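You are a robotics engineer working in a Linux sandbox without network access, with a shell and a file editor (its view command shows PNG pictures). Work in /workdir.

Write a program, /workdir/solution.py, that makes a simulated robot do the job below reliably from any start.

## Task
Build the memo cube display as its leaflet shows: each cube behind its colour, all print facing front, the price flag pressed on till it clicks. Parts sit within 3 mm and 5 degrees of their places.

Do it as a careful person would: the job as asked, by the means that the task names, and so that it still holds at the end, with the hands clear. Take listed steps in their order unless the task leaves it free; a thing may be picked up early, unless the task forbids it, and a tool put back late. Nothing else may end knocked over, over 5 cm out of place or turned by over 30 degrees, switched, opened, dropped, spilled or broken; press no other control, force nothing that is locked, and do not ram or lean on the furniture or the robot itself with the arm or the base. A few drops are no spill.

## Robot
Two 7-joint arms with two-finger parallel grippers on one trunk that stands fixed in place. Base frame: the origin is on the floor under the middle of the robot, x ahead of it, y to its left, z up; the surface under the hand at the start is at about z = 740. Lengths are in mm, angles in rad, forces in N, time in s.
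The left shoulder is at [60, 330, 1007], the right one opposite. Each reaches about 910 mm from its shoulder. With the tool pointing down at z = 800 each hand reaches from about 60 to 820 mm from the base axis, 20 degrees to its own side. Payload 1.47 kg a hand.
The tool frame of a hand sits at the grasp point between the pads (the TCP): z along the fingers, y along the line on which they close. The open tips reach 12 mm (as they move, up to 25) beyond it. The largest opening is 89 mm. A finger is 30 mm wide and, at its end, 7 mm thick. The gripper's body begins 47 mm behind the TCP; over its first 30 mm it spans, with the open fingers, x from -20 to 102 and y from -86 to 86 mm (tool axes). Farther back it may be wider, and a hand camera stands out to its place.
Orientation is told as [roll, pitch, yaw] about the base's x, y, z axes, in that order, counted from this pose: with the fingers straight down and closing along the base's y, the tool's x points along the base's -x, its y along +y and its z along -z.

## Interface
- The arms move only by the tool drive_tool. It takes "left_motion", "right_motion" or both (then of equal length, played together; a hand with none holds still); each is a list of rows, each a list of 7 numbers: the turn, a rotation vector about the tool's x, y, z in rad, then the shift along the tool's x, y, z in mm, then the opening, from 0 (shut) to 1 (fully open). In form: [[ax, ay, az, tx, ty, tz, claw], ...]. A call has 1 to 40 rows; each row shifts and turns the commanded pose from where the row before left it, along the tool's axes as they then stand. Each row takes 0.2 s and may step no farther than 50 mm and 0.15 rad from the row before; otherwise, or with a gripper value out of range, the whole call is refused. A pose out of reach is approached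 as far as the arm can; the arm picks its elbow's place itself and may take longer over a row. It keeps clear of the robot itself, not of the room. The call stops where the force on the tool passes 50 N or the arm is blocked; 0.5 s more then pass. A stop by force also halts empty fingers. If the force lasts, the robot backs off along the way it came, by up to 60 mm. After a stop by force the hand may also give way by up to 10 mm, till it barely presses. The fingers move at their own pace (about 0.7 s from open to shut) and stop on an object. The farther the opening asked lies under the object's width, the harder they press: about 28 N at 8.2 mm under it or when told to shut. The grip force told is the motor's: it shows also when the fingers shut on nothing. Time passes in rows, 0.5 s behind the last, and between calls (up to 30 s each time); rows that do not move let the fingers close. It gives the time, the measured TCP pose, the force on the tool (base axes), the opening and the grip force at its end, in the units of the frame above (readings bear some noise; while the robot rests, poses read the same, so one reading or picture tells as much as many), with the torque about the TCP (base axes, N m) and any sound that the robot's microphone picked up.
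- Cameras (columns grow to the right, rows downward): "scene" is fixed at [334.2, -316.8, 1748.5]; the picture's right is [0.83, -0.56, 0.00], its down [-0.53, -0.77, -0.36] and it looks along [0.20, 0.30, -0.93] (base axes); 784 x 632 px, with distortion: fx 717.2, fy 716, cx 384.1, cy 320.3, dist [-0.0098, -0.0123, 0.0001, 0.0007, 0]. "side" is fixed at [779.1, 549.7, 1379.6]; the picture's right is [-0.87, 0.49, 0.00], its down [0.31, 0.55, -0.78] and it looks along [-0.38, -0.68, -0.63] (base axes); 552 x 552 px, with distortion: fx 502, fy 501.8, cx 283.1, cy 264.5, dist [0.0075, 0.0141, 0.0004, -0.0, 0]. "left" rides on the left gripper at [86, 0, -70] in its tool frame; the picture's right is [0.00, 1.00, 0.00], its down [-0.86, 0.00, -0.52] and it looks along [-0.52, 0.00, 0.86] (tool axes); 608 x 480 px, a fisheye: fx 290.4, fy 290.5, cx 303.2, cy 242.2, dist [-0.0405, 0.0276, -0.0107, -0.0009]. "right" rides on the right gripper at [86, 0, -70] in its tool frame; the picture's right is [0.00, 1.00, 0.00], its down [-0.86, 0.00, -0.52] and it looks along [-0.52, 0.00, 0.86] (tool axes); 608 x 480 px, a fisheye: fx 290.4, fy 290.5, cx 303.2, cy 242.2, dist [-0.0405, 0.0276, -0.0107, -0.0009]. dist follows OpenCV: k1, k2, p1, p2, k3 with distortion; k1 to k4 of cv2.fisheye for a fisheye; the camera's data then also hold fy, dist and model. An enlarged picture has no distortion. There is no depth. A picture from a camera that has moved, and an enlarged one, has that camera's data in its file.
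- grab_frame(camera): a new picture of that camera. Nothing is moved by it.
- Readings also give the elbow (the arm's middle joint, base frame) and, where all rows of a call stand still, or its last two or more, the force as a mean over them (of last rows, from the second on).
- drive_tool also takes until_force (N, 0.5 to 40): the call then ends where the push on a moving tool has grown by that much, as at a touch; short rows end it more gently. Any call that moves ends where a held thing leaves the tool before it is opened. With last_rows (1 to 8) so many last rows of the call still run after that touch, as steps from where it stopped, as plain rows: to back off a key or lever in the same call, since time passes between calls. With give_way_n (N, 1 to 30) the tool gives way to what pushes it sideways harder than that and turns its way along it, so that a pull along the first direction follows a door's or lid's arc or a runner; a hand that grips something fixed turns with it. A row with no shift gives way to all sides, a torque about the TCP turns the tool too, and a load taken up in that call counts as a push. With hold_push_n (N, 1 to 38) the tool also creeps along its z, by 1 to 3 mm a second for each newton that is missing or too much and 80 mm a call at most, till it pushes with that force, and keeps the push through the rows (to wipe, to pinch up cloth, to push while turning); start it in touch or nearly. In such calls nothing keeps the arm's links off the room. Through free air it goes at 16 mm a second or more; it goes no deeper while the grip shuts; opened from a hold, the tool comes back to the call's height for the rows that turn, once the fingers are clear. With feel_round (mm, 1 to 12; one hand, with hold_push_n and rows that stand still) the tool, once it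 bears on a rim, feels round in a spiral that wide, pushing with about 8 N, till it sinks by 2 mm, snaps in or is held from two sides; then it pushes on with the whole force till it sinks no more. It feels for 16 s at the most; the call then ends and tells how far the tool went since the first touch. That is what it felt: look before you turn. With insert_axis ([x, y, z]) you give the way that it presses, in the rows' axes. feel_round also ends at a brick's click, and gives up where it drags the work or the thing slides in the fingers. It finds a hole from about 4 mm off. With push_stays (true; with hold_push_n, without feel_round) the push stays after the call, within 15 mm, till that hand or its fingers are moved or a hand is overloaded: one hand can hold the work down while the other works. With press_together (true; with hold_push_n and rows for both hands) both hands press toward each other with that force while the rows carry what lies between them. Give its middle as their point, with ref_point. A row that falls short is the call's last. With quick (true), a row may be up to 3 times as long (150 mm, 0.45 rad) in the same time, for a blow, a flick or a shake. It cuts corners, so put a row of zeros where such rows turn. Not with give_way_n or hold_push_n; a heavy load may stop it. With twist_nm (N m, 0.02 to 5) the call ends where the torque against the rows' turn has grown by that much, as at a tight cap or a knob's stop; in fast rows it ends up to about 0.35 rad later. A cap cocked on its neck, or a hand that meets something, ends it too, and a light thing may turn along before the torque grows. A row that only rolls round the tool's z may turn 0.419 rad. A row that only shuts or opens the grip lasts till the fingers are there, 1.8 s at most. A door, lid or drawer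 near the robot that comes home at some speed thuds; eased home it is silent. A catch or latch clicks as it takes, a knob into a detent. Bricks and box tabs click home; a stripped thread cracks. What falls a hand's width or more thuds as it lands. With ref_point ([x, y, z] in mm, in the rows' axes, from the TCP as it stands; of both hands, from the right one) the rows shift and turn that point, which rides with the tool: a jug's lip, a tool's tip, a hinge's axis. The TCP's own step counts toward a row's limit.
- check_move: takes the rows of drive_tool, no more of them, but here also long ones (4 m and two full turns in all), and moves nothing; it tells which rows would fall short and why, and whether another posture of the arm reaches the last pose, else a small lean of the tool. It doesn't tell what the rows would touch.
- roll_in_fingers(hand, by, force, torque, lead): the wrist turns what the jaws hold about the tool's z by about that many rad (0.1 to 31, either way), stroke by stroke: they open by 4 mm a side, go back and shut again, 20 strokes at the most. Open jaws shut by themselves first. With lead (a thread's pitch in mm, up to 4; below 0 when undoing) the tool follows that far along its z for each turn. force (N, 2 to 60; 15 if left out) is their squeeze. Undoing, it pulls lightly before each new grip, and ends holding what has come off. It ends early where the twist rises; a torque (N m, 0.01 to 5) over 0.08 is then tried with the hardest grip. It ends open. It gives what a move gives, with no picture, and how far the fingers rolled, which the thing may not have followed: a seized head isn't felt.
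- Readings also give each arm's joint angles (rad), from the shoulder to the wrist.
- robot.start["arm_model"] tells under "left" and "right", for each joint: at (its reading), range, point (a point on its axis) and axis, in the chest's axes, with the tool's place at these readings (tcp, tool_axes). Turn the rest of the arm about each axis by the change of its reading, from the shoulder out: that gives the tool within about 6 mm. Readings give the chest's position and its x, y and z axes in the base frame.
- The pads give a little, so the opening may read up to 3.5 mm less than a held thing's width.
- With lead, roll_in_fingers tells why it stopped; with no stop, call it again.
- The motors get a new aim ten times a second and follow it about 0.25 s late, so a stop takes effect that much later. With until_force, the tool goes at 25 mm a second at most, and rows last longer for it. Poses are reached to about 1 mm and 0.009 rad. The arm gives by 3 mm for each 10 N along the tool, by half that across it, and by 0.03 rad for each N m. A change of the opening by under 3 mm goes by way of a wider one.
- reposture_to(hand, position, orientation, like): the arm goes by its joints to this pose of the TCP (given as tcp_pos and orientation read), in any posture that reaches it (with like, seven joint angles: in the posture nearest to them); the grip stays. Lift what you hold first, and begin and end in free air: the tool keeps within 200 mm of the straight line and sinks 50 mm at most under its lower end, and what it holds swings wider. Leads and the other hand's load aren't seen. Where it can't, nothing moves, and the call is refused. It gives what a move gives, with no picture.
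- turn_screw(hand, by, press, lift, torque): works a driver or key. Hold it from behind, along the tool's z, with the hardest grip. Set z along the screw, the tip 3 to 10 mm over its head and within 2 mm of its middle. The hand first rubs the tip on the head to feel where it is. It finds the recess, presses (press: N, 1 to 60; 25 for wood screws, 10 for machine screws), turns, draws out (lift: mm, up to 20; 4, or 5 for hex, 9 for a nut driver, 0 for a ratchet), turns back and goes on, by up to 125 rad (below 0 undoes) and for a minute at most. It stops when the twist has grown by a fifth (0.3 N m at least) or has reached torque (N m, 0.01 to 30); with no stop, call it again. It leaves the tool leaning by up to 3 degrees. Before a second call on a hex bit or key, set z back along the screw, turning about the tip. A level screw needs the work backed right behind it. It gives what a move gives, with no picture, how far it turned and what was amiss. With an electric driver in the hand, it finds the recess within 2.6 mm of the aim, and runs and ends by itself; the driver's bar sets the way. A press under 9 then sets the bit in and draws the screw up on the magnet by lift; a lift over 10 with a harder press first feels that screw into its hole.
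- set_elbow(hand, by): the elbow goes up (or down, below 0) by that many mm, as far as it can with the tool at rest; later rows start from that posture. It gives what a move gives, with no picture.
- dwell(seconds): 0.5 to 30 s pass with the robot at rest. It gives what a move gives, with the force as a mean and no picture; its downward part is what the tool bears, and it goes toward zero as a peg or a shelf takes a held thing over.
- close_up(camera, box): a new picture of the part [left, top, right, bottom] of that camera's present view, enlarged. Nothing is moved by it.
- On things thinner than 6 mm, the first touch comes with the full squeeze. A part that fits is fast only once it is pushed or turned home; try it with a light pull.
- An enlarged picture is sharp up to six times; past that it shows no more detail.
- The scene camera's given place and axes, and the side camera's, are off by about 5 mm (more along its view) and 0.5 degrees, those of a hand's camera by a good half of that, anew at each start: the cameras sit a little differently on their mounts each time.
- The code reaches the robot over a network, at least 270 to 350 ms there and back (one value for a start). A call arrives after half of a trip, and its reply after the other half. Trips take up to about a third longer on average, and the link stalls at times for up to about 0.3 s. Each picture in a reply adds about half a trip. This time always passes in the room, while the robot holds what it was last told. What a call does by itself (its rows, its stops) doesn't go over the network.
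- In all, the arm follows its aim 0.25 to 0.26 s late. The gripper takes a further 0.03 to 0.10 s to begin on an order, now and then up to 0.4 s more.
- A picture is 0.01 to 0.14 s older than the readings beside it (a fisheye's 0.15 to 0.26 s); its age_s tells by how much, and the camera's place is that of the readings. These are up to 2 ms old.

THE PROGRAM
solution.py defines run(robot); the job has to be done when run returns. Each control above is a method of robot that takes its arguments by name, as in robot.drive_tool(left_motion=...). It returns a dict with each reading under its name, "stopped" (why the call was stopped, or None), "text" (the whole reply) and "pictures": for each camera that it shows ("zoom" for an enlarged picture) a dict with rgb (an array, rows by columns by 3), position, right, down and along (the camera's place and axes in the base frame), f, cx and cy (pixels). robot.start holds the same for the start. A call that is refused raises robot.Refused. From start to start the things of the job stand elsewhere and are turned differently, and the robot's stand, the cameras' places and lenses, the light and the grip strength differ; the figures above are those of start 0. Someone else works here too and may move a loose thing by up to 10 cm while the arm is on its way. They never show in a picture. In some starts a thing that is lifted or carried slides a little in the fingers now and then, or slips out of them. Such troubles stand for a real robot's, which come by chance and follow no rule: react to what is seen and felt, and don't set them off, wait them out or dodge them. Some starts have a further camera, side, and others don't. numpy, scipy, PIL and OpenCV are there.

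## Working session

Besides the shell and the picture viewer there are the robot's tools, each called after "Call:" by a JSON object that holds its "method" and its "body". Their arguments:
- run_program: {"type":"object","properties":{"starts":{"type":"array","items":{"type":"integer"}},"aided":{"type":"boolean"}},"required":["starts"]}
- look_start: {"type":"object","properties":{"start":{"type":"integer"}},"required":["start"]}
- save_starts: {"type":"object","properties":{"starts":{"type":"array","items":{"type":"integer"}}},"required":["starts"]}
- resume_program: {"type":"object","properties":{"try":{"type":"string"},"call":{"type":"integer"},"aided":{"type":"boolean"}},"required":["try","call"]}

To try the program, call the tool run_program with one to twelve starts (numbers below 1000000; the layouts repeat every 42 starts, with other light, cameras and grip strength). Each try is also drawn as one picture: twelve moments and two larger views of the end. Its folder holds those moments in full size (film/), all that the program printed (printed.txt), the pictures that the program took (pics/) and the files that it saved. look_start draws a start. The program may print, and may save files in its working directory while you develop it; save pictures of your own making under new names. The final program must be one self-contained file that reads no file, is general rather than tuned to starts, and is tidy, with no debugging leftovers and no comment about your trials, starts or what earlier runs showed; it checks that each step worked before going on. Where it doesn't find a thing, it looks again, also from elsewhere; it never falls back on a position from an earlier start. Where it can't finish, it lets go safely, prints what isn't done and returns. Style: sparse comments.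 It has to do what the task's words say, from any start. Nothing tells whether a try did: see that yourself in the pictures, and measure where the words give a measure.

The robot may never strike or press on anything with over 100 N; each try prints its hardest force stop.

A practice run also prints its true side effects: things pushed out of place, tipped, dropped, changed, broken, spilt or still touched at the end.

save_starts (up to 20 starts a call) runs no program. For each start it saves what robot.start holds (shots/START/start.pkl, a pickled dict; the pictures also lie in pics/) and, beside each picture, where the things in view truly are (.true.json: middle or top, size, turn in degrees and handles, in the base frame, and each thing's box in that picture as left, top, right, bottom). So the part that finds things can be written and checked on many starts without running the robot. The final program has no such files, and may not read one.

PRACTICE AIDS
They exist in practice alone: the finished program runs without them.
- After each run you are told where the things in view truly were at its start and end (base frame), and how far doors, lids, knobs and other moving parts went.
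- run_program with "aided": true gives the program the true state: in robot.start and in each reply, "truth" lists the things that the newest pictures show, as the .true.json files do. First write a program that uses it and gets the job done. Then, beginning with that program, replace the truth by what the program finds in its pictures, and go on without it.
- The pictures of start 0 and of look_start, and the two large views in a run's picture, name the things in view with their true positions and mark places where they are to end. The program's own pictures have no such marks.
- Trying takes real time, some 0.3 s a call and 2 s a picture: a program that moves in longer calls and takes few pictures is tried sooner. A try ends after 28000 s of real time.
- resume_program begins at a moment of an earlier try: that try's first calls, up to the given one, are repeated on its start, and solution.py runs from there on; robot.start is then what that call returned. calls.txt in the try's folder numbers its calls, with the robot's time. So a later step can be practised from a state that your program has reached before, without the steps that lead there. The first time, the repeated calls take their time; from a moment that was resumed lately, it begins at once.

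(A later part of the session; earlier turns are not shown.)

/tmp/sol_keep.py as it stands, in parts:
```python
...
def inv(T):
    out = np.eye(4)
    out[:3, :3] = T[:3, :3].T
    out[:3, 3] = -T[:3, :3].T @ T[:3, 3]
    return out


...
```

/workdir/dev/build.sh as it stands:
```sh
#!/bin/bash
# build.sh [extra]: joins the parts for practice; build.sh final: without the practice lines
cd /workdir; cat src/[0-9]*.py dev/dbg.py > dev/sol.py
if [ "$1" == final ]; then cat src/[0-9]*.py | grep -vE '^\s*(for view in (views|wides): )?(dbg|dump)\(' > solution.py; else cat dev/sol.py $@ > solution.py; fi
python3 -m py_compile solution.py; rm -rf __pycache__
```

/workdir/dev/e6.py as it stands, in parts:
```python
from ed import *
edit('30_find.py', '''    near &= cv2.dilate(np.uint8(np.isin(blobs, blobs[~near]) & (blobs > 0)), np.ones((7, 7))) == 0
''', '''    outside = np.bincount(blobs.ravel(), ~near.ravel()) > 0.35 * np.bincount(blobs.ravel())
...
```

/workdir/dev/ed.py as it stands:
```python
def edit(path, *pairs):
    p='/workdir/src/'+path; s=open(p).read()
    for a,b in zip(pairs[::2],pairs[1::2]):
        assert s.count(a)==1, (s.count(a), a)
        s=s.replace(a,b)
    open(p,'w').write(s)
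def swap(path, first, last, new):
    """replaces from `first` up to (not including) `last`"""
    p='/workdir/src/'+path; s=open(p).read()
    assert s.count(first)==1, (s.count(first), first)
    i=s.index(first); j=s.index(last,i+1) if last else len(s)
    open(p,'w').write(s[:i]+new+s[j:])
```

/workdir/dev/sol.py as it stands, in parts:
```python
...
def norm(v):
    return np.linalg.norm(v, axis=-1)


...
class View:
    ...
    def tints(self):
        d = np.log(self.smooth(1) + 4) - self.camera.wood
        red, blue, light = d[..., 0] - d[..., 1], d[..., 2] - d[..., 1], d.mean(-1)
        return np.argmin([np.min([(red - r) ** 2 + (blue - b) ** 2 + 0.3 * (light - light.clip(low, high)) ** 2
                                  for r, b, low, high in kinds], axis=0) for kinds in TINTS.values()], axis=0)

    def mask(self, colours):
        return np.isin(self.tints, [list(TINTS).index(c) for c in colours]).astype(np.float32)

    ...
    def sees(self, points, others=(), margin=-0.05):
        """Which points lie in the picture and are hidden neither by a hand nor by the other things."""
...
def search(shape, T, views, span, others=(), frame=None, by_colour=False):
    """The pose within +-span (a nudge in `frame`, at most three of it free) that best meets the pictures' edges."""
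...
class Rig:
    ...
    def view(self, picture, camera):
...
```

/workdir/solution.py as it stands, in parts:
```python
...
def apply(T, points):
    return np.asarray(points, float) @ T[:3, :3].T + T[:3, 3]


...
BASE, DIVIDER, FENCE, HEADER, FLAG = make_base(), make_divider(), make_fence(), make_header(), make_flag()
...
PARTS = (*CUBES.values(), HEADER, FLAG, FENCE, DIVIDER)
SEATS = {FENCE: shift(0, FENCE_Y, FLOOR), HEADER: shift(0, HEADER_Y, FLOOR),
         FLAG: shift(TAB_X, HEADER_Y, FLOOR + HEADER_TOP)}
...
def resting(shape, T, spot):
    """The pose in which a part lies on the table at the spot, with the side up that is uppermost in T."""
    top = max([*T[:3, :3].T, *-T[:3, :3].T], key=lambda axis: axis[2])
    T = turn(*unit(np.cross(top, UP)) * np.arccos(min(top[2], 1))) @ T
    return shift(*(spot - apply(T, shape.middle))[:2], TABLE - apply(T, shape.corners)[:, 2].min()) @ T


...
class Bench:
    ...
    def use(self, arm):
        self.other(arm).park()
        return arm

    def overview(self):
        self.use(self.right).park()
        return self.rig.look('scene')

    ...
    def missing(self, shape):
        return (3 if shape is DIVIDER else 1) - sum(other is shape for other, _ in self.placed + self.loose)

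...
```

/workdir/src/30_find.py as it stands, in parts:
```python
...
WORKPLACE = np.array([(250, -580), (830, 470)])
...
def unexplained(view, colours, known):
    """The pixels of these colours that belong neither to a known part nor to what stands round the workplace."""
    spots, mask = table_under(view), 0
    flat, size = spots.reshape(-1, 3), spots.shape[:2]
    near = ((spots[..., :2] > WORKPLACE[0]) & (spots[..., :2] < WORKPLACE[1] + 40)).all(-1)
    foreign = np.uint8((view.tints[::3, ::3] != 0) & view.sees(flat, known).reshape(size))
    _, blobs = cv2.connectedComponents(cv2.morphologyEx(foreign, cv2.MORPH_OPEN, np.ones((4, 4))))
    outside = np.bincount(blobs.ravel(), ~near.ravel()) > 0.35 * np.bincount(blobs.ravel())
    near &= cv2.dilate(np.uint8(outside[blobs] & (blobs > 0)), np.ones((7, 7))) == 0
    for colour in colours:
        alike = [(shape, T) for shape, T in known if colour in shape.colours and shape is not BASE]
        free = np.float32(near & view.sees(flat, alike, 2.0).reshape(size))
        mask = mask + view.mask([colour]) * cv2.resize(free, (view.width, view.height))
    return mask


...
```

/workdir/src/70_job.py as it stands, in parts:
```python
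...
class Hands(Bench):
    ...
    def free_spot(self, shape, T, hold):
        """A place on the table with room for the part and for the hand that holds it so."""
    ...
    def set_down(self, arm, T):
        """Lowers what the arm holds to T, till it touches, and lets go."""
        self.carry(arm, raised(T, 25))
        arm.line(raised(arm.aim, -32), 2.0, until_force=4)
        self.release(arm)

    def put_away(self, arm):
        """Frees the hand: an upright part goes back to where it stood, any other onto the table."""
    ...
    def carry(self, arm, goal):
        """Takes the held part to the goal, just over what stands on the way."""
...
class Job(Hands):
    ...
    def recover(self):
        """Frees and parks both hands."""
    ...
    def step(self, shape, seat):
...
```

```bash
cd /workdir && sed -n 1,270p src/70_job.py
```

```text
# ---------------------------------------------------------------- handling the parts

class Hands(Bench):
    """Picks parts up, turns them upright and sets them down."""

    def crowding(self, tool, width, things, unknown=True):
        """A penalty for how near the hand comes to the other things."""
        hand = hand_shape(round(width))
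        points = apply(tool, np.vstack([hand.skin, hand.points[::2]]))
        away, least = points[:, 2] - TABLE + 5, 9.0
        for shape, T in things:
            local = apply(inv(T), points)
            near = ((local > shape.low - 9) & (local < shape.high + 9)).all(1)
            if near.any():
                away[near] = np.minimum(away[near], shape.depths(local[near]).min(1) + 1)
                least = min(least, hand.depths(apply(inv(tool) @ T, shape.points)).min())
        low = points[points[:, 2] < 900]
        doubt = np.clip(7 - self.space.room(low), 0, 9) if unknown and len(low) else 0
        return (np.sum(np.clip(9 - away, 0, 9) ** 3 / 400 + 3 * (away < 0.5)) + np.sum(doubt ** 3 / 600)
                + 40 * np.clip(2 - least, 0, 4))

    def choose(self, shape, T, goal=None, giver=None):
        """The best way to take the part from T, or from the giver, (and to the goal): its cost, the arm and the grip."""
        arms, things, options = (self.left, self.right), self.known(), []
        if not stands(shape, T):
            things = things + self.holders()
        if giver:
            arms, things = [self.other(giver)], [(hand_shape(round(giver.width)), giver.pose)]
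        for arm, grip in itertools.product(arms, top_grips(shape) + side_grips(shape)):
            direct = grip.side is UP and goal is not None
            tools = [T @ grip.hold] + ([goal @ grip.hold] if direct else [])
            slant = np.arccos(np.clip([(T[:3, :3] @ grip.side)[2], -tools[0][2, 2]], -1, 1))
            if slant.max() > 0.95 or direct and abs(grip.hold[1, 1]) < 0.9:
                continue
            if min(arm.spare_reach(raised(tool, 50)) for tool in tools) > 3:
                cost = grip.cost + sum(map(arm.strain, tools)) + (arm is not self.nearest(T[:3, 3])) + 20 * slant[0] ** 2
                cost += self.crowding(tools[0] @ shift(z=-6 * by_edges(shape, grip)), grip.width + 10, things)
                gaps = [apart(tools[0], tool) for tool in self.missed]
                cost += sum(35 * np.exp(-(angle / 0.5) ** 2) for distance, angle in gaps if distance < 40)
                if direct:
                    cost += self.crowding(raised(tools[1], 20 * (shape is FENCE)), grip.width + 8, self.display()[1:], False)
                options.append((cost, arm, grip))
        options.sort(key=lambda option: option[0])
        dbg('options', [(round(c, 1), a.side[0], g.hold[:3, 3].round().tolist(), g.width) for c, a, g in options[:3]])
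        return options[0] if options else (np.inf, None, None)

    def take(self, arm, shape, T, grip, others):
        """Comes to the part from the grip's side and shuts the fingers on it."""
        arm.opening, edges = grip.width + 10, by_edges(shape, grip)
        arm.travel(arm.within_reach(shift(*T[:3, :3] @ grip.side * 85) @ T @ grip.hold))
        T = self.check(arm, shape, T, others)
        T = level(T) if stands(shape, T) and shape not in HOLDERS else T
        tool, out = T @ grip.hold, T[:3, :3] @ grip.side
        over = shift(*out * (((shape.corners - grip.hold[:3, 3]) @ grip.side).max() + 36)) @ tool
        arm.feel(over, 5.0)
        arm.settle(over, [(0, 0, 20)])
        # The tips go forward as the fingers shut; at a plate's edges they are to end on what it lies on.
        advance = fingertip(grip.width) - fingertip(arm.opening)
        way = out @ (tool - arm.pose)[:3, 3] - (advance + 2) * edges
        if arm.feel(shift(*out * way) @ arm.aim, 1.5 if edges else 3.0, 3.0 + 3 * edges):
            dbg('touched', delta(tool, arm.pose), arm.reading('ft_force'))
            arm.line(shift(*out * (advance - 0.5 * edges)) @ arm.aim)
        self.check(arm, shape, T, others)
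        arm.grip(max(0.0, grip.width - 12))
        dbg('grip', arm.width, arm.reading('grasp_force'), arm.reading('ft_force'), delta(tool, arm.pose))
        if abs(arm.width - grip.width + 0.3) > 1.5 + grip.width / 20:
            arm.grip(grip.width + 10)
            raise Trouble(f'the {shape.name} is not in the fingers')
        arm.load, arm.held, arm.span = shape, inv(grip.hold), grip.width
        arm.held[[0, 2], 3] = (inv(arm.pose) @ T)[[0, 2], 3]

    def pick(self, arm, shape, T, grip):
        if arm is None:
            raise Trouble(f'no hand can take the {shape.name}')
        if stands(shape, T):
            self.origins.append((shape, T))
        self.missed.append(T @ grip.hold)
        self.take(self.use(arm), shape, T, grip, self.known())
        self.missed.clear()
        arm.line(shift(*T[:3, :3] @ grip.side * 25) @ arm.aim, 5.0)

    def hand_over(self, giver, goal):
        """Turns upright what one hand holds from the side and takes it from above with the other; gives that hand."""
        shape, hold = giver.load, inv(giver.held)
        start = tool_at((450, giver.sign * 120, 1060), PI)
        giver.travel(start, start[2, 3])
        stops = [start, shift(450, 0, 1040) @ turn(-giver.sign * PI / 2) @ tool_at((0, 0, 0), PI)]
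        try:
            giver.through(stops[1:])
            upright = turn(z=-giver.sign * PI / 2 - np.arctan2(*hold[1::-1, 2])) @ hold
            joint = giver.reading('joint angles')[6]
            roll = giver.sign * (joint - wrap(joint - giver.sign * yaw_of(inv(stops[1]) @ upright)))
            stops += [stops[1] @ turn(z=roll * share) for share in (0.5, 1)]
            giver.through(stops[2:])
            T = giver.carried
            _, taker, grip = self.choose(shape, T, goal, giver)
            if taker is None:
                raise Trouble(f'the {shape.name} cannot be handed over')
            views, taker.opening = [], 0.0
            for aside in (130, 0):
                taker.travel(shift(0, -giver.sign * aside, 85) @ T @ grip.hold)
                views.append(self.rig.zoom(taker.side, apply(T, shape.corners), 20))
            frame = T @ shift(*apply(hold, (0, 0, 20)))
            for span in ((8, 8, 8, 0, 0, 0), (0, 0, 0, 15, 8, 8), (4, 4, 4, 0, 0, 0)):
                T = search(shape, T, views, span, frame=frame)
            T, support = fit(shape, T, views, (3, 3, 3, 4, 4, 4), frame=frame)
            dbg('shown', round(support, 2), delta(giver.carried, T), err(self.rig, shape, T))
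            for view in views: dump(view, 'shown', shape, T)
            self.take(taker, shape, T, grip, [])
            giver.load = None
            giver.grip(giver.span + 12)
            giver.line(giver.aim @ shift(z=-90), 15.0)
        finally:
            taker = self.other(giver)
            if taker.load:
                taker.line(raised(taker.aim, 70))
                taker.travel(shift(y=taker.sign * 260) @ taker.aim)
            else:
                taker.park()
            giver.through([shift(y=giver.sign * 90) @ T for T in stops[::-1]])
        return self.use(taker)

    def release(self, arm):
        arm.load = None
        arm.grip(arm.span + 8)
        arm.line(raised(arm.aim, 70), 20.0)

    def clearance(self, points):
        """How far each point lies from the known things and the holders."""
        return np.min([shape.depths(apply(inv(T), points)).min(1) for shape, T in self.known() + self.holders()], 0)

    def free_spot(self, shape, T, hold):
        """A place on the table with room for the part and for the hand that holds it so."""
        spots = grid(range(330, 640, 15), range(-330, 330, 15), [TABLE]).reshape(-1, 3)
        room = np.minimum(FreeSpace([self.rig.look('scene')], []).room(spots), self.clearance(spots + 5 * UP))
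        tools = [raised(resting(shape, T, spot) @ hold, 60) for spot in spots]
        reach = np.array([min(arm.spare_reach(tool) for arm in (self.left, self.right)) for tool in tools])
        merit = np.minimum(room, shape.radius + 45) + np.minimum(reach, 30) - norm(spots - self.base[:3, 3]) / 50
        return spots[np.argmax(merit)]

    def way_out(self, shape, T):
        """The shift along the table that brings a part to where it can be taken, if there is one."""
        outline, options = apply(T, shape.points[::3]), [(np.inf, None)]
        for yaw, length in itertools.product(np.arange(16) * PI / 8, (50, 85, 120)):
            way = apply(turn(z=yaw), (length, 0, 0))
            swept = np.vstack([outline + way * share + 2 * UP for share in np.linspace(0.1, 1, 10)])
            end = (outline + way) * (1, 1, 0) + (TABLE + 5) * UP
            room = np.minimum(self.clearance(end), self.space.room(end))
            cost = 300 * np.clip(-self.clearance(swept), 0, 5).mean() + np.clip(40 - room, 0, 40).mean() + length / 30
            if cost < 30:
                options.append((cost + min(self.choose(shape, shift(*way) @ T)[0], 300) / 10, way))
        dbg('way out', min(options, key=lambda option: option[0]))
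        return min(options, key=lambda option: option[0])[1]

    def drag(self, shape, T, way):
        """Draws a part along, with the shut fingertips pressed on it."""
        face = apply(T, shape.skin[shape.skin_normals @ T[2, :3] > 0.5])
        arm, things, options = self.use(self.nearest(face[0])), self.known() + self.holders(), []
        for point, yaw in itertools.product(face[::1 + len(face) // 12], np.arange(8) * PI / 4):
            tool = tool_at(point + fingertip(0) * UP, yaw)
            cost = sum(self.crowding(shift(*way * share + 6 * UP) @ tool, 0, things) for share in (0, 0.3, 0.7))
            aside = norm(point - face.mean(0) - 8 * unit(way)) / shape.radius
            options.append((cost + arm.strain(tool) + 20 * aside, tool))
        cost, tool = min(options, key=lambda option: option[0])
        dbg('drag', round(cost, 1), tool[:3, 3].round())
        self.drops[shape].append(face.mean(0) + way / 2)
        arm.opening = 0.0
        arm.travel(arm.within_reach(raised(tool, 60)))
        arm.feel(raised(tool, 15), 5.0)
        arm.line(raised(tool, -5), 2.0, until_force=3)
        arm.follow(arm.path(arm.aim, shift(*way) @ arm.aim, 3.0), hold_push_n=5)
        dbg('dragged', arm.pose[:3, 3].round(), arm.reading('ft_force'), tail(self.rig))
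        arm.line(raised(arm.aim, 60))

    def set_down(self, arm, T):
        """Lowers what the arm holds to T, till it touches, and lets go."""
        self.carry(arm, raised(T, 25))
        arm.line(raised(arm.aim, -32), 2.0, until_force=4)
        self.release(arm)

    def put_away(self, arm):
        """Frees the hand: an upright part goes back to where it stood, any other onto the table."""
        shape, T = arm.load, arm.carried
        origin = dict(self.origins).get(shape)
        if T[2, 2] > 0.9 and origin is not None:
            T = origin
        else:
            T = resting(shape, T, self.free_spot(shape, T, inv(arm.held)))
        self.drops[shape].append(apply(T, shape.middle))
        self.set_down(self.use(arm), T)

    def carry(self, arm, goal):
        """Takes the held part to the goal, just over what stands on the way."""
        shape, start, floor = arm.load, arm.aim @ arm.held, TABLE + 75
        stops = np.array([(min(T[0, 3], x), T[1, 3], floor) for T in (start, goal) for x in (540, np.inf)])
        way = np.linspace(stops[:, None], stops, 8).reshape(-1, 3)
        for other, T in self.known():
            skin = apply(T, other.skin)
            if norm(skin[:, None, :2] - way[:, :2]).min() < shape.radius + 30:
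                floor = max(floor, skin[:, 2].max() + 14)
        if self.space.room(way).min() < 30:
            floor = max(floor, TABLE + 140)
        dbg('carry', round(floor))
        tool = goal @ inv(arm.held)
        hanging = tool[2, 3] - apply(goal, shape.corners)[:, 2].min()
        arm.travel(arm.within_reach(tool), 0 if apart(start, goal)[0] < 70 else floor + hanging)

    def relay(self, shape, T):
        """Stands a cube on a free spot, label up, from which it can be taken to its bay."""
        _, arm, grip = self.choose(shape, T)
        self.overview()
        spot = self.free_spot(shape, T, grip.hold if arm else DOWN)
        dbg('relay', spot)
        self.pick(arm, shape, T, grip)
        if grip.side is not UP:
            arm = self.hand_over(arm, None)
        T = resting(shape, arm.carried, spot)
        self.set_down(arm, T)
        self.note(shape, T)


# ---------------------------------------------------------------- the job

class Job(Hands):
    """Fits the parts into the base."""

    snaps = 0

    def sight(self, arm, watcher, needed=0.4):
        """Measures the base and how the part lies in the hand now; gives the views of the base."""
        shape, T, others, slack = arm.load, arm.carried, self.display(), np.full(6, 0.01)
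        of_base = self.views_of_base(arm, watcher, shape, T, needed)
        frame, views = T @ shift(*apply(inv(arm.held), (0, 0, 15))), [] if shape is FLAG else of_base[1:]
        if shape is FLAG:
            slack[::2] = 0.15, 4, 1
        elif views or is_cube(shape):
            slack[::2] = 4
        if shape is not HEADER:
            slack[1::2] = 1, 0.5, 1
            views = [self.rig.zoom(arm.side, apply(T, shape.corners), 8), *views]
            T = search(shape, T, views[:1], (0, 1.4, 0, 0, 0, 0.7), frame=frame)
        slid = T
        for span in ((12, 0, 12, 0, 14, 0), (3, 0, 3, 0, 3, 0)):
            slid = search(shape, slid, views[-1:], np.multiply(span, slack > 0.2), others, frame, shape is HEADER)
        T, support = best_fit(fit(shape, U, views, slack, others, frame) for U in (T, slid))
        dbg('in hand', round(support, 2), delta(arm.carried, T), err(self.rig, shape, T))
        for view in views: dump(view, 'held', shape, T)
        arm.held = inv(arm.pose) @ T
        return of_base

    def insert(self, arm, goal):
        """Takes the part through its gates, lifting it and trying beside where it meets a rim."""
        shape, held = arm.load, arm.held
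        side, half = -1 if shape is DIVIDER else np.sign(held[0, 0]), shape.high[0]
        ends = np.array([(side * half, 0, 0), (-side * half, 0, 0)])

        def tool(inward, lead_y, trail_y, lead_z, trail_z):
            slant = np.array([0, trail_z - lead_z, lead_y - trail_y]) * side / (2 * half)
            return goal @ pose((-side * inward, (lead_y + trail_y) / 2, (lead_z + trail_z) / 2), slant) @ inv(held)

        first = tool(GATES[shape][0].inward, 0, 0, *np.add(GATES[shape][0].before, 2))
        arm.settle(first, apply(held, ends[:1]))
        fix, offset, clear = arm.aim @ inv(first), np.zeros(3), 0.0
        for gate in GATES[shape]:
            for steps in PECKS:
                aside = offset + np.dot(steps, gate.ways)
                start, end = (fix @ tool(aside[0] + gate.inward, *aside[1:], *z) for z in (gate.before, gate.after))
                start = at_least(start, clear)
```

```bash
cd /workdir && sed -n 270,520p src/70_job.py; cat dev/dbg.py dev/drop.py
```

```text
                start = at_least(start, clear)
                arm.follow([at_least(arm.aim, start[2, 3]), start, start])
                count = int(np.subtract(gate.before, gate.after).max() / (2 if gate.before[0] > 15 > gate.after[1] else 1))
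                stopped = arm.drive([between(start, end, (i + 1) / count) for i in range(count)], until_force=gate.force)
                heights = apply(inv(goal) @ arm.carried, ends)[:, 2]
                dbg('  peck', steps, (apply(inv(goal) @ arm.carried, ends) - ends).round(1).tolist(), bool(stopped), arm.reading('ft_force') @ goal[:3, :3], arm.reading('ft_torque') @ goal[:3, :3])
                free = not stopped and arm.reading('ft_force')[2] < 2
                if free and heights.max() < -3:
                    raise Trouble(f'the {shape.name} met no seat')
                if free and gate.after[0] > 0 or (heights < gate.passed).all():
                    offset, clear = aside, 0.0
                    break
                clear = arm.pose[2, 3] + 2
            else:
                raise Trouble(f'the {shape.name} did not go in')

    def click(self, arm, goal, force):
        """Presses the flag on, holding it over its place against the arm's give, till it snaps."""
        place = arm.pose
        for _ in range(16):
            if self.rig.snaps > self.snaps or arm.reading('ft_force')[2] > force:
                break
            arm.line(shift(*(place - arm.pose)[:2, 3], -2.5) @ arm.aim)
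            dbg('  click', (inv(goal) @ arm.carried)[:3, 3].round(1), (arm.aim - arm.pose)[:3, 3].round(1), arm.reading('ft_force') @ goal[:3, :3])
            if (inv(goal) @ arm.carried)[2, 3] < -5 and arm.reading('ft_force')[2] < 3:
                raise Trouble('the price flag missed the tab')
        arm.line(raised(place, arm.pose[2, 3] - place[2, 3]))

    def board_in(self, views, shape, others=()):
        """The pose of the header board, which may lean in its slot."""
        board, others = self.base @ SEATS[HEADER], [thing for thing in self.display() if thing[0] is not HEADER] + list(others)
        tries = [search(shape, board, views, (2, 0, 0, 5, 0, 0), others)] + [board @ turn(lean) for lean in (-0.035, 0, 0.035)]
        T, support = best_fit(fit(shape, T, views, (1, 0.5, 0.5, 4, 0.3, 0.5), others) for T in tries)
        dbg('board', round(support, 2), delta(board, T))
        for view in views: dump(view, 'board', HEADER, T)
        return T

    def straighten(self, arm, watcher):
        """Lets go of the flag with the board upright, and takes hold again while it leans."""
        lean = 0.0
        for attempt in range(4):
            tool = self.base @ shift(y=-lean) @ SEATS[FLAG] @ inv(arm.held)
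            if attempt:
                arm.opening = 26.0
                arm.line(raised(tool, 60))
                arm.feel(raised(tool, 8), 4.0)
                arm.grip(0.0)
            arm.settle(raised(tool, arm.pose[2, 3] - tool[2, 3]), [(0, 0, 0)])
            self.release(arm)
            board = self.board_in(self.views_of_base(arm, watcher, FLAG, self.base @ SEATS[FLAG]), SIGN)
            off = apply(inv(self.base) @ board, (0, 0, HEADER_TOP + 32))[1] - HEADER_Y
            dbg('lean', round(off, 1))
            if abs(off) < 1.8:
                break
            lean += 0.7 * np.sign(off)

    def press(self, arm, point, yaw):
        """Presses on a spot with the shut fingers."""
        tool = min((tool_at(point, yaw + d) @ shift(z=-fingertip(0)) for d in (0, PI)), key=arm.strain)
        arm.opening = 0.0
        arm.travel(raised(tool, 32), tool[2, 3] + 60)
        arm.line(raised(tool, -3), 2.0, until_force=8)
        dbg('press', round(arm.pose[2, 3] - tool[2, 3], 1), arm.reading('ft_force'))
        arm.line(raised(arm.aim, 60))

    def fit_fence(self, arm, watcher, views):
        T = facing(FENCE, arm.carried, views[1:] or views, self.display())
        self.order = patch_colours(T, views[1:] or views, self.display()) or self.order
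        if watcher and apart(T, arm.carried)[1] > 1:
            arm.held = inv(arm.pose) @ T
            raise Trouble('the fence faces the wrong way')
        self.insert(arm, self.base @ SEATS[FENCE])
        self.sight(arm, watcher)
        ends = apply(inv(self.base @ SEATS[FENCE]) @ arm.carried, [(-113, 0, 0), (113, 0, 0)])
        dbg('ends', ends.round(1).tolist())
        if ends[:, 2].max() > 22.5:
            raise Trouble('the fence rests on a wall')

    def fit_flag(self, arm, views):
        goal = self.board_in(views, HEADER, [(FLAG, arm.carried)]) @ shift(TAB_X, 0, HEADER_TOP)
        self.snaps = self.rig.snaps
        self.insert(arm, goal)
        for force in (30, 40):
            self.click(arm, goal, force)
            if self.rig.snaps > self.snaps:
                return
        if (inv(goal) @ arm.carried)[2, 3] > 2:
            raise Trouble('the price flag did not click')
        print('the price flag is down on its tab, but no click was heard')

    def carry_in(self, arm, seat):
        """Brings the held part over its seat, measures both and fits it in; gives the hand that watched."""
        shape, watcher, needed = arm.load, None, 0.6
        above = seat @ shift(z=GATES[shape][0].before[0] + (40 if shape is FENCE else 24))
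        for _ in range(4):
            try:
                if watcher and apart(arm.carried, self.base @ above)[1] > 1:
                    watcher.park()
                    watcher = None
                self.carry(arm, self.base @ above)
                watcher = watcher or (None if is_cube(shape) else self.post(arm))
                try:
                    views = self.sight(arm, watcher, needed)
                except Trouble:
                    watcher = None
                    self.spot_base()
                    needed = 0.4
                    raise
                if shape is FENCE:
                    self.fit_fence(arm, watcher, views)
                elif shape is FLAG:
                    self.fit_flag(arm, views)
                else:
                    self.insert(arm, self.base @ seat)
                return watcher
            except Trouble as trouble:
                if not arm.load:
                    raise
                print(trouble)
                dbg('TROUBLE', trouble)
        raise Trouble(f'the {shape.name} is put back')

    def seated(self, shape, seat, T):
        distance, angle = apart(self.base @ seat @ shift(*shape.middle), T @ shift(*shape.middle))
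        return distance < 3.2 and angle < 0.07

    def fetch(self, shape, seat, drops_first):
        """Finds a part and gets it upright into a hand; gives that hand, or None if the part is in its seat."""
        for attempt in range(6):
            T = self.find(shape, drops_first)
            self.forget(T)
            if shape is not FLAG and self.seated(shape, seat, T):
                return None
            cost, arm, grip = self.choose(shape, T, self.base @ seat)
            limit = 200 if stands(shape, T) else 60
            cramped = cost > limit and not holder(shape, T) and self.choose(shape, T)[0] > limit
            way = self.way_out(shape, T) if cramped else None
            drops_first = way is not None
            if way is not None:
                self.drag(shape, T, way)
            elif is_cube(shape) and (cost > 30 + 60 * attempt or grip.side is not UP):
                self.relay(shape, T)
            else:
                self.pick(arm, shape, T, grip)
                return arm if grip.side is UP else self.hand_over(arm, self.base @ seat)
        raise Trouble(f'the {shape.name} could not be taken')

    def mount(self, arm, seat):
        """Fits the held part into its seat and sees that it sits there."""
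        shape = arm.load
        watcher = self.carry_in(arm, seat)
        if shape is FLAG:
            try:
                self.straighten(arm, watcher)
            except Trouble as trouble:
                print('the header board may lean:', trouble)
            return
        self.release(arm)
        self.drops[shape].append(apply(self.base @ seat, shape.middle))
        if shape is FENCE:
            self.press(arm, apply(self.base @ seat, (BAYS[1], 0, 24)), yaw_of(self.base))
        views = self.views_of_base(arm, watcher, shape, self.base @ seat)
        tries = self.base @ seat, search(shape, self.base @ seat, views, (0, 0, 8, 4, 4, 0), self.display())
        T, support = best_fit(fit(shape, U, views, (1, 1, 3, 3, 3, 1), self.display()) for U in tries)
        dbg('placed', round(support, 2), delta(self.base @ seat, T), err(self.rig, shape, T))
        for view in views: dump(view, 'after', shape, T)
        if support < 0.43 or not self.seated(shape, seat, T):
            raise Trouble(f'the {shape.name} does not sit right')
        self.drops[shape].pop()

    def read_fence(self):
        """Looks at the mounted fence from the front for the order of its colours."""
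        T = self.base @ SEATS[FENCE]
        for aside, arm in itertools.product((0, 0.5, -0.5), (self.left, self.right)):
            tool = arm.watching(T[:3, 3], yaw_of(T) + PI / 2 + aside, 1.0, 280)
            with contextlib.suppress(Trouble):
                self.use(arm).travel(arm.within_reach(at_least(tool, HIGH - 15)))
                self.order = patch_colours(T, [self.rig.zoom(arm.side, apply(T, FENCE.corners))], self.display()[:-1])
            if self.order:
                return
        raise Trouble('the colours on the fence were not read')

    def recover(self):
        """Frees and parks both hands."""
        self.loose = [thing for thing in self.loose if stands(*thing)]
        for arm in (self.left, self.right):
            with contextlib.suppress(Trouble):
                arm.line(at_least(arm.aim, HIGH - 40), 20.0)
        for arm in (self.left, self.right):
            with contextlib.suppress(Trouble):
                if arm.load:
                    self.put_away(arm)
        for arm in (self.left, self.right, self.left):
            with contextlib.suppress(Trouble):
                arm.park()

    def step(self, shape, seat):
        for attempt in range(7):
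            try:
                dbg('====', shape.name, round(self.rig.readings['time_s']))
                if arm := self.fetch(shape, seat, drops_first=attempt > 0):
                    self.mount(arm, seat)
                self.add(shape, seat)
                return
            except Trouble as trouble:
                print(trouble)
                dbg('TROUBLE', trouble)
                if isinstance(trouble, Astray):
                    self.drops[shape].append(trouble.spot)
                self.recover()
                if isinstance(trouble, Hopeless):
                    break
        raise Trouble(f'the {shape.name} is not in place')

    def begin(self):
        for _ in range(4):
            try:
                return self.prepare()
            except Trouble as trouble:
                print(trouble)
                self.recover()
        raise Trouble('the base is not to be found')

    def build(self):
        self.begin()
        for x in (-PITCH, 0, PITCH):
            self.step(DIVIDER, pose((x, np.mean(SLOT_Y), SLOT_FLOOR), (0, 0, -PI / 2)))
        self.step(FENCE, SEATS[FENCE])
        if self.order is None:
            self.read_fence()
        for colour, x in zip(self.order, BAYS):
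            self.step(CUBES[colour], shift(x, (FENCE_Y + 1.5 + BACK_Y) / 2, FLOOR))
        self.step(HEADER, SEATS[HEADER])
        self.step(FLAG, SEATS[FLAG])
        self.overview()


def run(robot):
    job = Job(Rig(robot))
    try:
        job.build()
    except Trouble as trouble:
        print('not finished:', trouble)


# ---- development only
import pickle, time
_n = [0]
_log = []
def dbg(*a, quiet=False):
    line = ' '.join(str(x) for x in a).replace('np.float64', '').replace('np.float32', '')
    if not _log: np.set_printoptions(precision=2, suppress=True, linewidth=200)
    _log.append(line)
    if LIVE:
        with open('log.txt', 'a') as f: f.write(f'[{_calls[0]}] ' + line + '\n')
    elif not quiet: print(line)
LIVE = False
_calls = [0]
_rig = []
def dump(view, name, shape=None, T=None, known=None, **more):
    if not LIVE: return
    _n[0] += 1
    pickle.dump({'rgb': view.rgb, 'camera': view.camera.name, 'stated': view.stated, 'focal': view.focal, 'centre': view.centre, 'model': view.model,
                 'dist': view.dist, 'mount': view.camera.mount, 'wood': view.camera.wood, 'shape': shape and shape.name, 'T': T, 'known': [(s.name, U) for s, U in known or ()], 'truth': _rig[0].readings.get('truth') if known else None, **more,
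                 'blockers': [(s.name, round(2 * abs(s.pieces[0][:, 1]).min()), U, g) for s, U, g in view.blockers]}, open(f'v{_calls[0]:03d}_{_n[0]:03d}_{name}.pkl', 'wb'))
def delta(A, B):
    D = inv(A) @ B
    return f'{D[:3, 3].round(2)} {np.degrees(rotvec(D)).round(2)}'
_NAMES = {'base': 'display base', 'divider': 'divider', 'fence': 'front fence', 'header': 'header board', 'flag': 'price flag'}
def err(rig, shape, T):
    ts = [t for t in rig.readings.get('truth') or () if t['name'] == _NAMES.get(shape.name, 'memo cube')]
    c = apply(T, shape.middle)
    if not ts: return f'at {c.round().tolist()} {np.degrees(yaw_of(T)):.0f}'
    t = min(ts, key=lambda t: norm(np.array(t['centre']) - c))
    a = np.degrees(wrap(yaw_of(T) - np.radians(t['yaw'] - (90 if shape is DIVIDER else 0))))
    return f"err {(c - t['centre']).round(1).tolist()} {a:.0f} tilt {t['tilt']}"
_call = Rig.call
_spent = {}
def _counted(self, name, **k):
    _calls[0] += 1; _rig[:] = [self]
    t = time.time()
    try:
        return _call(self, name, **k)
    finally:
        n, s = _spent.get(name, (0, 0)); _spent[name] = n + 1, s + time.time() - t
Rig.call = _counted
_run = run
def run(robot):
    global LIVE
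    LIVE = True
    try:
        _run(robot)
    finally:
        print('calls', _calls[0], 'cpu', round(time.process_time()), {k: (n, round(t)) for k, (n, t) in _spent.items()})
def tail(rig):
    return ' | '.join(l[:200] for l in rig.readings['text'].split('\n') if not l.startswith(('left', 'right', 'chest', 'time_s', 'truth')))
def sound(rig):
    return ' | '.join(l[:200] for l in rig.readings['text'].split('\n') if l.startswith('heard'))


# ---- development only: lets parts go on their way, to practise picking them up again
DROP = globals().get('DROP', ('divider', 'fence', 'cube', 'header', 'flag'))
_done = set()
_carry = Job.carry
def _dropping(self, arm, goal):
    kind = arm.load.name.split()[-1]
    rng = np.random.default_rng(int(abs(self.base[0, 3]) * 1000) + len(_done))
    if kind not in DROP or kind in _done or kind == 'divider' and len(self.placed) < int(self.base[1, 3]) % 3:
        return _carry(self, arm, goal)
    _done.add(kind)
    follow = arm.follow
    def short(poses, **k):
        del arm.follow
        n = int(rng.integers(2, len(poses) - 1)) if rng.random() < 0.35 else int(rng.integers(1, min(7, len(poses) - 1)))
        rows, last = [], arm.aim
        for i, T in enumerate(poses[:min(n + 2, 40)]):
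            step, last = inv(last) @ T, T
            rows.append([float(v) for v in (*rotvec(step), *step[:3, 3], (arm.opening if i < n else arm.span + 25) / OPEN)])
        start, name, arm.load = arm.aim, arm.load.name, None
        arm.rig.call('drive_tool', **{f'{arm.side}_motion': rows})
        arm.aim, back = last, (start - arm.pose)[:3, 3]
        dbg('DROPPED', name, n, len(poses), arm.pose[:3, 3].round())
        raise Astray(f'the {name} was let go', arm.pose[:3, 3] + unit(back) * min(norm(back), 60))
    arm.follow = short
    return _carry(self, arm, goal)
Job.carry = _dropping
def _step(self, shape, seat):
    for attempt in range(4):
        try:
            dbg('====', shape.name, round(self.rig.readings['time_s']))
            if arm := self.fetch(shape, seat, drops_first=attempt > 0):
                self.mount(arm, seat)
            dbg('DONE', shape.name)
            return self.add(shape, seat)
        except Trouble as trouble:
            dbg('TROUBLE', trouble)
            if isinstance(trouble, Astray):
                self.drops[shape].append(trouble.spot)
            self.recover()
            if isinstance(trouble, Hopeless):
                break
    print('SKIPPED', shape.name); dbg('SKIPPED', shape.name)
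    self.order = self.order or list(COLOURS)
Job.step = _step
def _find(self, shape, drops_first=False):
    T = next((T for T in itertools.islice(self.sightings(shape, drops_first), 3) if T is not None), None)
    if T is None:
        raise Hopeless(f'the {shape.name} was not found')
    return T
Job.find = _find
def _build(self):
    self.begin()
    for x in (-PITCH, 0, PITCH):
        self.step(DIVIDER, pose((x, np.mean(SLOT_Y), SLOT_FLOOR), (0, 0, -PI / 2)))
    self.step(FENCE, SEATS[FENCE])
    for colour, x in list(zip(self.order, BAYS))[1:2]:
        self.step(CUBES[colour], shift(x, (FENCE_Y + 1.5 + BACK_Y) / 2, FLOOR))
    self.step(HEADER, SEATS[HEADER])
    self.step(FLAG, SEATS[FLAG])
    self.overview()
Job.build = _build
```

```bash
cd /workdir && cat dev/t12.py dev/xlib.py dev/ed.py dev/lk dev/lg
```

```text
from dv import *
import sol, os, collections
sol.dbg=lambda *a,**k: None
SH={s.name:s for s in (BASE,DIVIDER,FENCE,HEADER,FLAG,*CUBES.values())}
class R: pass
def groups(pattern):
    g=collections.defaultdict(list)
    for f in sorted(glob.glob(pattern)): g[f.rsplit('_',2)[0]].append(f)
    return g
for key,fs in groups(f'/workdir/runs/{sys.argv[1]}/v*_{sys.argv[2]}.pkl').items():
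    d=pickle.load(open(fs[0],'rb')); shape=SH[d['shape']]
    if len(sys.argv)>3 and sys.argv[3] not in shape.name: continue
    known=[(SH[n],U) for n,U in d['known']]; vs=[ld(f) for f in fs]; r=R(); r.readings={'truth':d['truth']}
    t=time.time()
    if sys.argv[2]=='hunt':
        g=tumbled(vs,shape,d['spot'],known)
        print(key[14:],shape.name,'was',err(r,shape,d['T']),'| now',round(g[0][0],2),err(r,shape,g[0][1]),round(time.time()-t,1),flush=True)
    else:
        T,s=measure_fallen(shape,d['guess'],vs,known)
        print(key[14:],shape.name,'was',err(r,shape,d['T']),'| now',round(s,2),err(r,shape,T),flush=True)
import numpy as np, cv2, pickle, time
from scipy.spatial.transform import Rotation as Rot
R0 = np.diag([-1.0, 1.0, -1.0])
def rot(roll=0, pitch=0, yaw=0):
    return Rot.from_euler('xyz', [roll, pitch, yaw]).as_matrix() @ R0
def rz(a): return Rot.from_euler('z', a).as_matrix()
class X:
    def __init__(s, robot):
        s.r = robot; s.last = dict(robot.start); s.n = 0
        s.claw = {h: s.last[h+'_width']/89 for h in ('left','right')}
    def upd(s, res):
        s.last.update({k:v for k,v in res.items()}); return res
    def pose(s, h):
        return np.array(s.last[h+'_tcp_pos'],float), rot(*s.last[h+'_orientation'])
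    def rows(s, p0, R0_, p1, R1, claw, step=45, astep=0.14):
        rv = Rot.from_matrix(R0_.T @ R1).as_rotvec()
        n = max(1, int(np.ceil(max(np.linalg.norm(p1-p0)/step, np.linalg.norm(rv)/astep))))
        out = []; R = R0_
        for i in range(n):
            out.append([*(rv/n), *(R.T @ (p1-p0)/n), claw]); R = R @ Rot.from_rotvec(rv/n).as_matrix()
        return [[float(v) for v in r] for r in out]
    def go(s, h, p, R=None, claw=None, step=45, astep=0.14, **kw):
        p0, Ra = s.pose(h)
        if R is None: R = Ra
        if claw is not None: s.claw[h] = claw
        rows = s.rows(p0, Ra, np.array(p,float), R, min(1,s.claw[h]), step, astep)
        for i in range(0,len(rows),40):
            res = s.upd(s.r.drive_tool(**{h+'_motion': rows[i:i+40]}, **kw))
        q, Rq = s.pose(h)
        print(h,'go',np.round(p,1),'got',q,'aerr %.3f'%np.linalg.norm(Rot.from_matrix(R.T@Rq).as_rotvec()),res['stopped'],'t',res['time_s'],'F',res[h+'_ft_force'],'w',res[h+'_width'],'J',res[h+'_joint angles'])
        return res
    def snap(s, cam, name, box=None):
        res = s.r.grab_frame(camera=cam) if box is None else s.r.close_up(camera=cam, box=[int(b) for b in box])
        pic = res['pictures'][cam if box is None else 'zoom']
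        pickle.dump({'pic':pic,'res':{k:v for k,v in res.items() if k!='pictures'}}, open(name+'.pkl','wb'))
        cv2.imwrite(name+'.png', pic['rgb'][:,:,::-1])
        return res
def project(pic, P):
    P = np.atleast_2d(np.array(P,float)) - pic['position']
    c = np.stack([P@pic['right'], P@pic['down'], P@pic['along']], -1)
    xy = c[:,:2]/c[:,2:3]
    r = np.linalg.norm(xy,axis=1,keepdims=True)
    if pic.get('model')=='fisheye':
        th = np.arctan2(np.linalg.norm(c[:,:2],axis=1,keepdims=True), c[:,2:3]); k = pic['dist']
        td = th*(1+k[0]*th**2+k[1]*th**4+k[2]*th**6+k[3]*th**8)
        xy = c[:,:2]/np.maximum(np.linalg.norm(c[:,:2],axis=1,keepdims=True),1e-9)*td
    elif pic.get('model')=='radial':
        k1,k2,p1,p2,k3 = pic['dist']; x,y = xy[:,:1],xy[:,1:]; r2=r*r
        d = 1+k1*r2+k2*r2**2+k3*r2**3
        xy = np.hstack([x*d+2*p1*x*y+p2*(r2+2*x*x), y*d+p1*(r2+2*y*y)+2*p2*x*y])
    return xy*[pic['f'],pic.get('fy',pic['f'])]+[pic['cx'],pic['cy']]
def campic(x, h):
    p,R = x.pose(h)
    d = dict(x.r.start['pictures'][h])
    d['position'] = p+R@np.array([86,0,-70.]); d['right']=R[:,1]; d['down']=R@np.array([-.8549,0,-.5188]); d['along']=R@np.array([-.5188,0,.8549])
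    return d
def zoom_at(x, cam, name, P, half):
    pic = campic(x,cam) if cam in('left','right') else x.r.start['pictures'][cam]
    u,v = project(pic,P)[0]; H,W = pic['rgb'].shape[:2]
    hw = half*W/H
    u = min(max(u,hw),W-hw); v = min(max(v,half),H-half)
    return x.snap(cam,name,[u-hw,v-half,u+hw,v+half])
def lookat(x, h, P, yaw, elev, dist, roll=0):
    # camera looks at P from dist, along a direction with this yaw, elev below the level
    a = np.array([np.cos(yaw)*np.cos(elev), np.sin(yaw)*np.cos(elev), -np.sin(elev)])
    R = rot(0, -(np.radians(58.75)-elev), yaw)
    c = np.array(P)-a*dist
    return x.go(h, c-R@np.array([86,0,-70.]), R)
def edit(path, *pairs):
    p='/workdir/src/'+path; s=open(p).read()
    for a,b in zip(pairs[::2],pairs[1::2]):
        assert s.count(a)==1, (s.count(a), a)
        s=s.replace(a,b)
    open(p,'w').write(s)
def swap(path, first, last, new):
    """replaces from `first` up to (not including) `last`"""
    p='/workdir/src/'+path; s=open(p).read()
    assert s.count(first)==1, (s.count(first), first)
    i=s.index(first); j=s.index(last,i+1) if last else len(s)
    open(p,'w').write(s[:i]+new+s[j:])
#!/usr/bin/env python3
# lk RUN [skipped|all]: the compact story of each step (only those skipped, by default)
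import sys,re
lines=open(f'/workdir/runs/{sys.argv[1]}/log.txt').read().splitlines()
keep=re.compile(r'DROPPED|TROUBLE|hunted|options|way out|drag|grip |LOST|relay|placed|SKIPPED|DONE|short|shown|inspect|spot base|NO POST')
steps=[[]]
for l in lines:
    if keep.search(l):
        l=re.sub(r"options \[\(\(([\d.]+)\), '(.)', (\[[^\]]*\]), \(?([\d.]+).*",r'opt \1 \2 \3 \4',l)
        l=re.sub(r'(grip [\d.]+) .*',r'\1',l); l=re.sub(r'(placed [\d.]+) .* (err.*)',r'\1 \2',l); l=re.sub(r'(shown [\d.]+) .*',r'\1',l)
        l=l.replace('.0,',',').replace('.0]',']').replace('TROUBLE','!')
        steps[-1].append(l[:130])
        if 'SKIPPED' in l or 'DONE' in l: steps.append([])
for s in steps:
    if s and (len(sys.argv)>2 and (sys.argv[2]=='all' or sys.argv[2] in s[-1]) or len(sys.argv)==2 and 'DONE' not in s[-1]):
        out=[]
        for l in s:
            if not out or re.sub(r'^\[\d+\]','',l)!=re.sub(r'^\[\d+\]','',out[-1]): out.append(l)
        print(' ; '.join(out)); print()
#!/bin/bash
grep -vE "settle|  at |survey|near |neighbour|elbow" /workdir/runs/$1/log.txt | cut -c1-${2:-210}
```

```bash
cd /workdir && cp -r src src_old7 && dev/build.sh && cd dev && ls ../runs/*/v*_hunt.pkl | awk -F/ '{print substr($3,1,3)}' | sort | uniq -c; (timeout 570 python3 t12.py '022_*' hunt > ../out/h_before.txt 2>&1; wc -l ../out/h_before.txt)
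```

```text
    189 021
    438 022
     24 024
146 ../out/h_before.txt
```

```bash
cd /workdir/dev && python3 - <<'E'
from ed import *
edit('30_find.py',
"""    near = ((spots[..., :2] > WORKPLACE[0]) & (spots[..., :2] < WORKPLACE[1] + 40)).all(-1)
    foreign = np.uint8((view.tints[::3, ::3] != 0) & view.sees(flat, known).reshape(size))
""",
"""    floor = (spots[..., 0] < WORKPLACE[0, 0]) & (view.mask(['grey', 'dark'])[::3, ::3] > 0)
    near = ((spots[..., :2] > WORKPLACE[0] - (100, 0)) & (spots[..., :2] < WORKPLACE[1] + 40)).all(-1) & ~floor
    foreign = np.uint8((view.tints[::3, ::3] != 0) & view.sees(flat, known).reshape(size) & ~floor)
""")
E
cd .. && dev/build.sh && cd dev && (timeout 570 python3 t12.py '022_*' hunt > ../out/h_after.txt 2>&1; wc -l ../out/h_after.txt); python3 - <<'E'
import re
a=open('/workdir/out/h_before.txt').read().splitlines(); b=open('/workdir/out/h_after.txt').read().splitlines()
import numpy as np
def p(l):
    m=re.search(r'now ([\d.-]+) err \[([^\]]*)\]',l)
    return (float(m[1]),np.linalg.norm([float(x) for x in m[2].split(',')])) if m else (0,999)
na=nb=0
for x,y in zip(a,b):
    (s,e),(t,f)=p(x),p(y)
    na+=e<15; nb+=f<15
    if (e<15)!=(f<15): print(x.split(' was')[0],s,round(e),'->',t,round(f))
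print(na,nb,len(a))
E
```

```text
146 ../out/h_after.txt
022_start1/v562 flag 0.34 19 -> 0.58 2
022_start2/v377 fence 0.34 179 -> 0.39 4
022_start3/v507 flag 0.24 49 -> 0.51 2
022_start3/v560 flag 0.24 21 -> 0.53 2
022_start33/v276 fence 0.5 42 -> 0.51 1
022_start35/v555 header 0.15 153 -> 0.66 3
98 104 146
```

```bash
cd /workdir/dev && python3 - <<'E'
from ed import *
swap('70_job.py', "    def put_away(self, arm):", "    def carry(self, arm, goal):",
'''    def put_away(self, arm, back):
        """Frees the hand: an upright part may go back to where it stood, any other goes onto the table."""
        shape, T = arm.load, arm.carried
        origin = dict(self.origins).get(shape)
        if back and T[2, 2] > 0.9 and origin is not None:
            T = origin
        else:
            T = resting(shape, T, self.free_spot(shape, T, inv(arm.held)))
        self.drops[shape].append(apply(T, shape.middle))
        self.set_down(self.use(arm), T)

''')
edit('70_job.py',
"""        for arm in (self.left, self.right):
            with contextlib.suppress(Trouble):
                if arm.load:
                    self.put_away(arm)
""",
"""        for back, arm in itertools.product((True, False), (self.left, self.right)):
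            with contextlib.suppress(Trouble):
                if arm.load:
                    self.put_away(arm, back)
""",
"""        self.step(FLAG, SEATS[FLAG])
        self.overview()
""",
"""        self.step(FLAG, SEATS[FLAG])

    def undone(self):
        self.loose = []
        return [shape.name for shape in PARTS for _ in range(self.missing(shape))]
""",
"""    except Trouble as trouble:
        print('not finished:', trouble)
""",
"""    except Trouble as trouble:
        print(f'Not finished: {trouble}. Not fitted: {", ".join(job.undone())}.')
    finally:
        job.recover()
""")
s=open('drop.py').read()
s=s.replace("        rows, last = [], arm.aim\n","        n = min(n, 37)\n        rows, last = [], arm.aim\n").replace("    self.step(FLAG, SEATS[FLAG])\n    self.overview()\n","    self.step(FLAG, SEATS[FLAG])\n")
open('drop.py','w').write(s)
E
cd .. && dev/build.sh final && wc solution.py && grep -n "dbg\|dump\|err(\|delta(\|tail(\|sound(" solution.py; awk 'length>125' solution.py; python3 - <<'E'
import ast,collections
src=open('/workdir/solution.py').read()
t=ast.parse(src)
# unused locals and unused top-level names
for f in ast.walk(t):
    if isinstance(f,ast.FunctionDef):
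        st=collections.Counter(); ld=collections.Counter()
        for n in ast.walk(f):
            if isinstance(n,ast.Name): (st if isinstance(n.ctx,ast.Store) else ld)[n.id]+=1
        for a in f.args.args: st[a.arg]+=1
        u=[k for k in st if not ld[k] and k not in('_','self')]
        if u: print(f.name,f.lineno,u)
names=collections.Counter(n.id for n in ast.walk(t) if isinstance(n,ast.Name) and isinstance(n.ctx,ast.Load))+collections.Counter(n.attr for n in ast.walk(t) if isinstance(n,ast.Attribute) and isinstance(n.ctx,ast.Load))
for n in ast.walk(t):
    if isinstance(n,(ast.FunctionDef,ast.ClassDef)) and not names[n.name]: print('unused def',n.name)
    if isinstance(n,ast.Attribute) and isinstance(n.ctx,ast.Store) and not names[n.attr]: print('unused attr',n.attr)
for n in t.body:
    if isinstance(n,ast.Assign):
        for m in ast.walk(n):
            if isinstance(m,ast.Name) and isinstance(m.ctx,ast.Store) and not names[m.id]: print('unused',m.id)
E
```

```text
 1904 11744 95110 solution.py
                            [(gap + 1, tip - 42), (gap + 14, tip - 36), (gap + 23, tip - 51), (53 + swing, tip - 57 - swing / 3),
# A way to hold a part: the tool's pose in the part's frame, the width between the pads and the side that the hand comes from.
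        tool = min((at_least(level(guess) @ grip.hold, height) for grip in top_grips(shape) if not grip.cost), key=arm.strain)
        board, others = self.base @ SEATS[HEADER], [thing for thing in self.display() if thing[0] is not HEADER] + list(others)
        tries = [search(shape, board, views, (2, 0, 0, 5, 0, 0), others)] + [board @ turn(lean) for lean in (-0.035, 0, 0.035)]
hand_over 1492 ['support']
sight 1632 ['support']
board_in 1695 ['support']
unused def run
```

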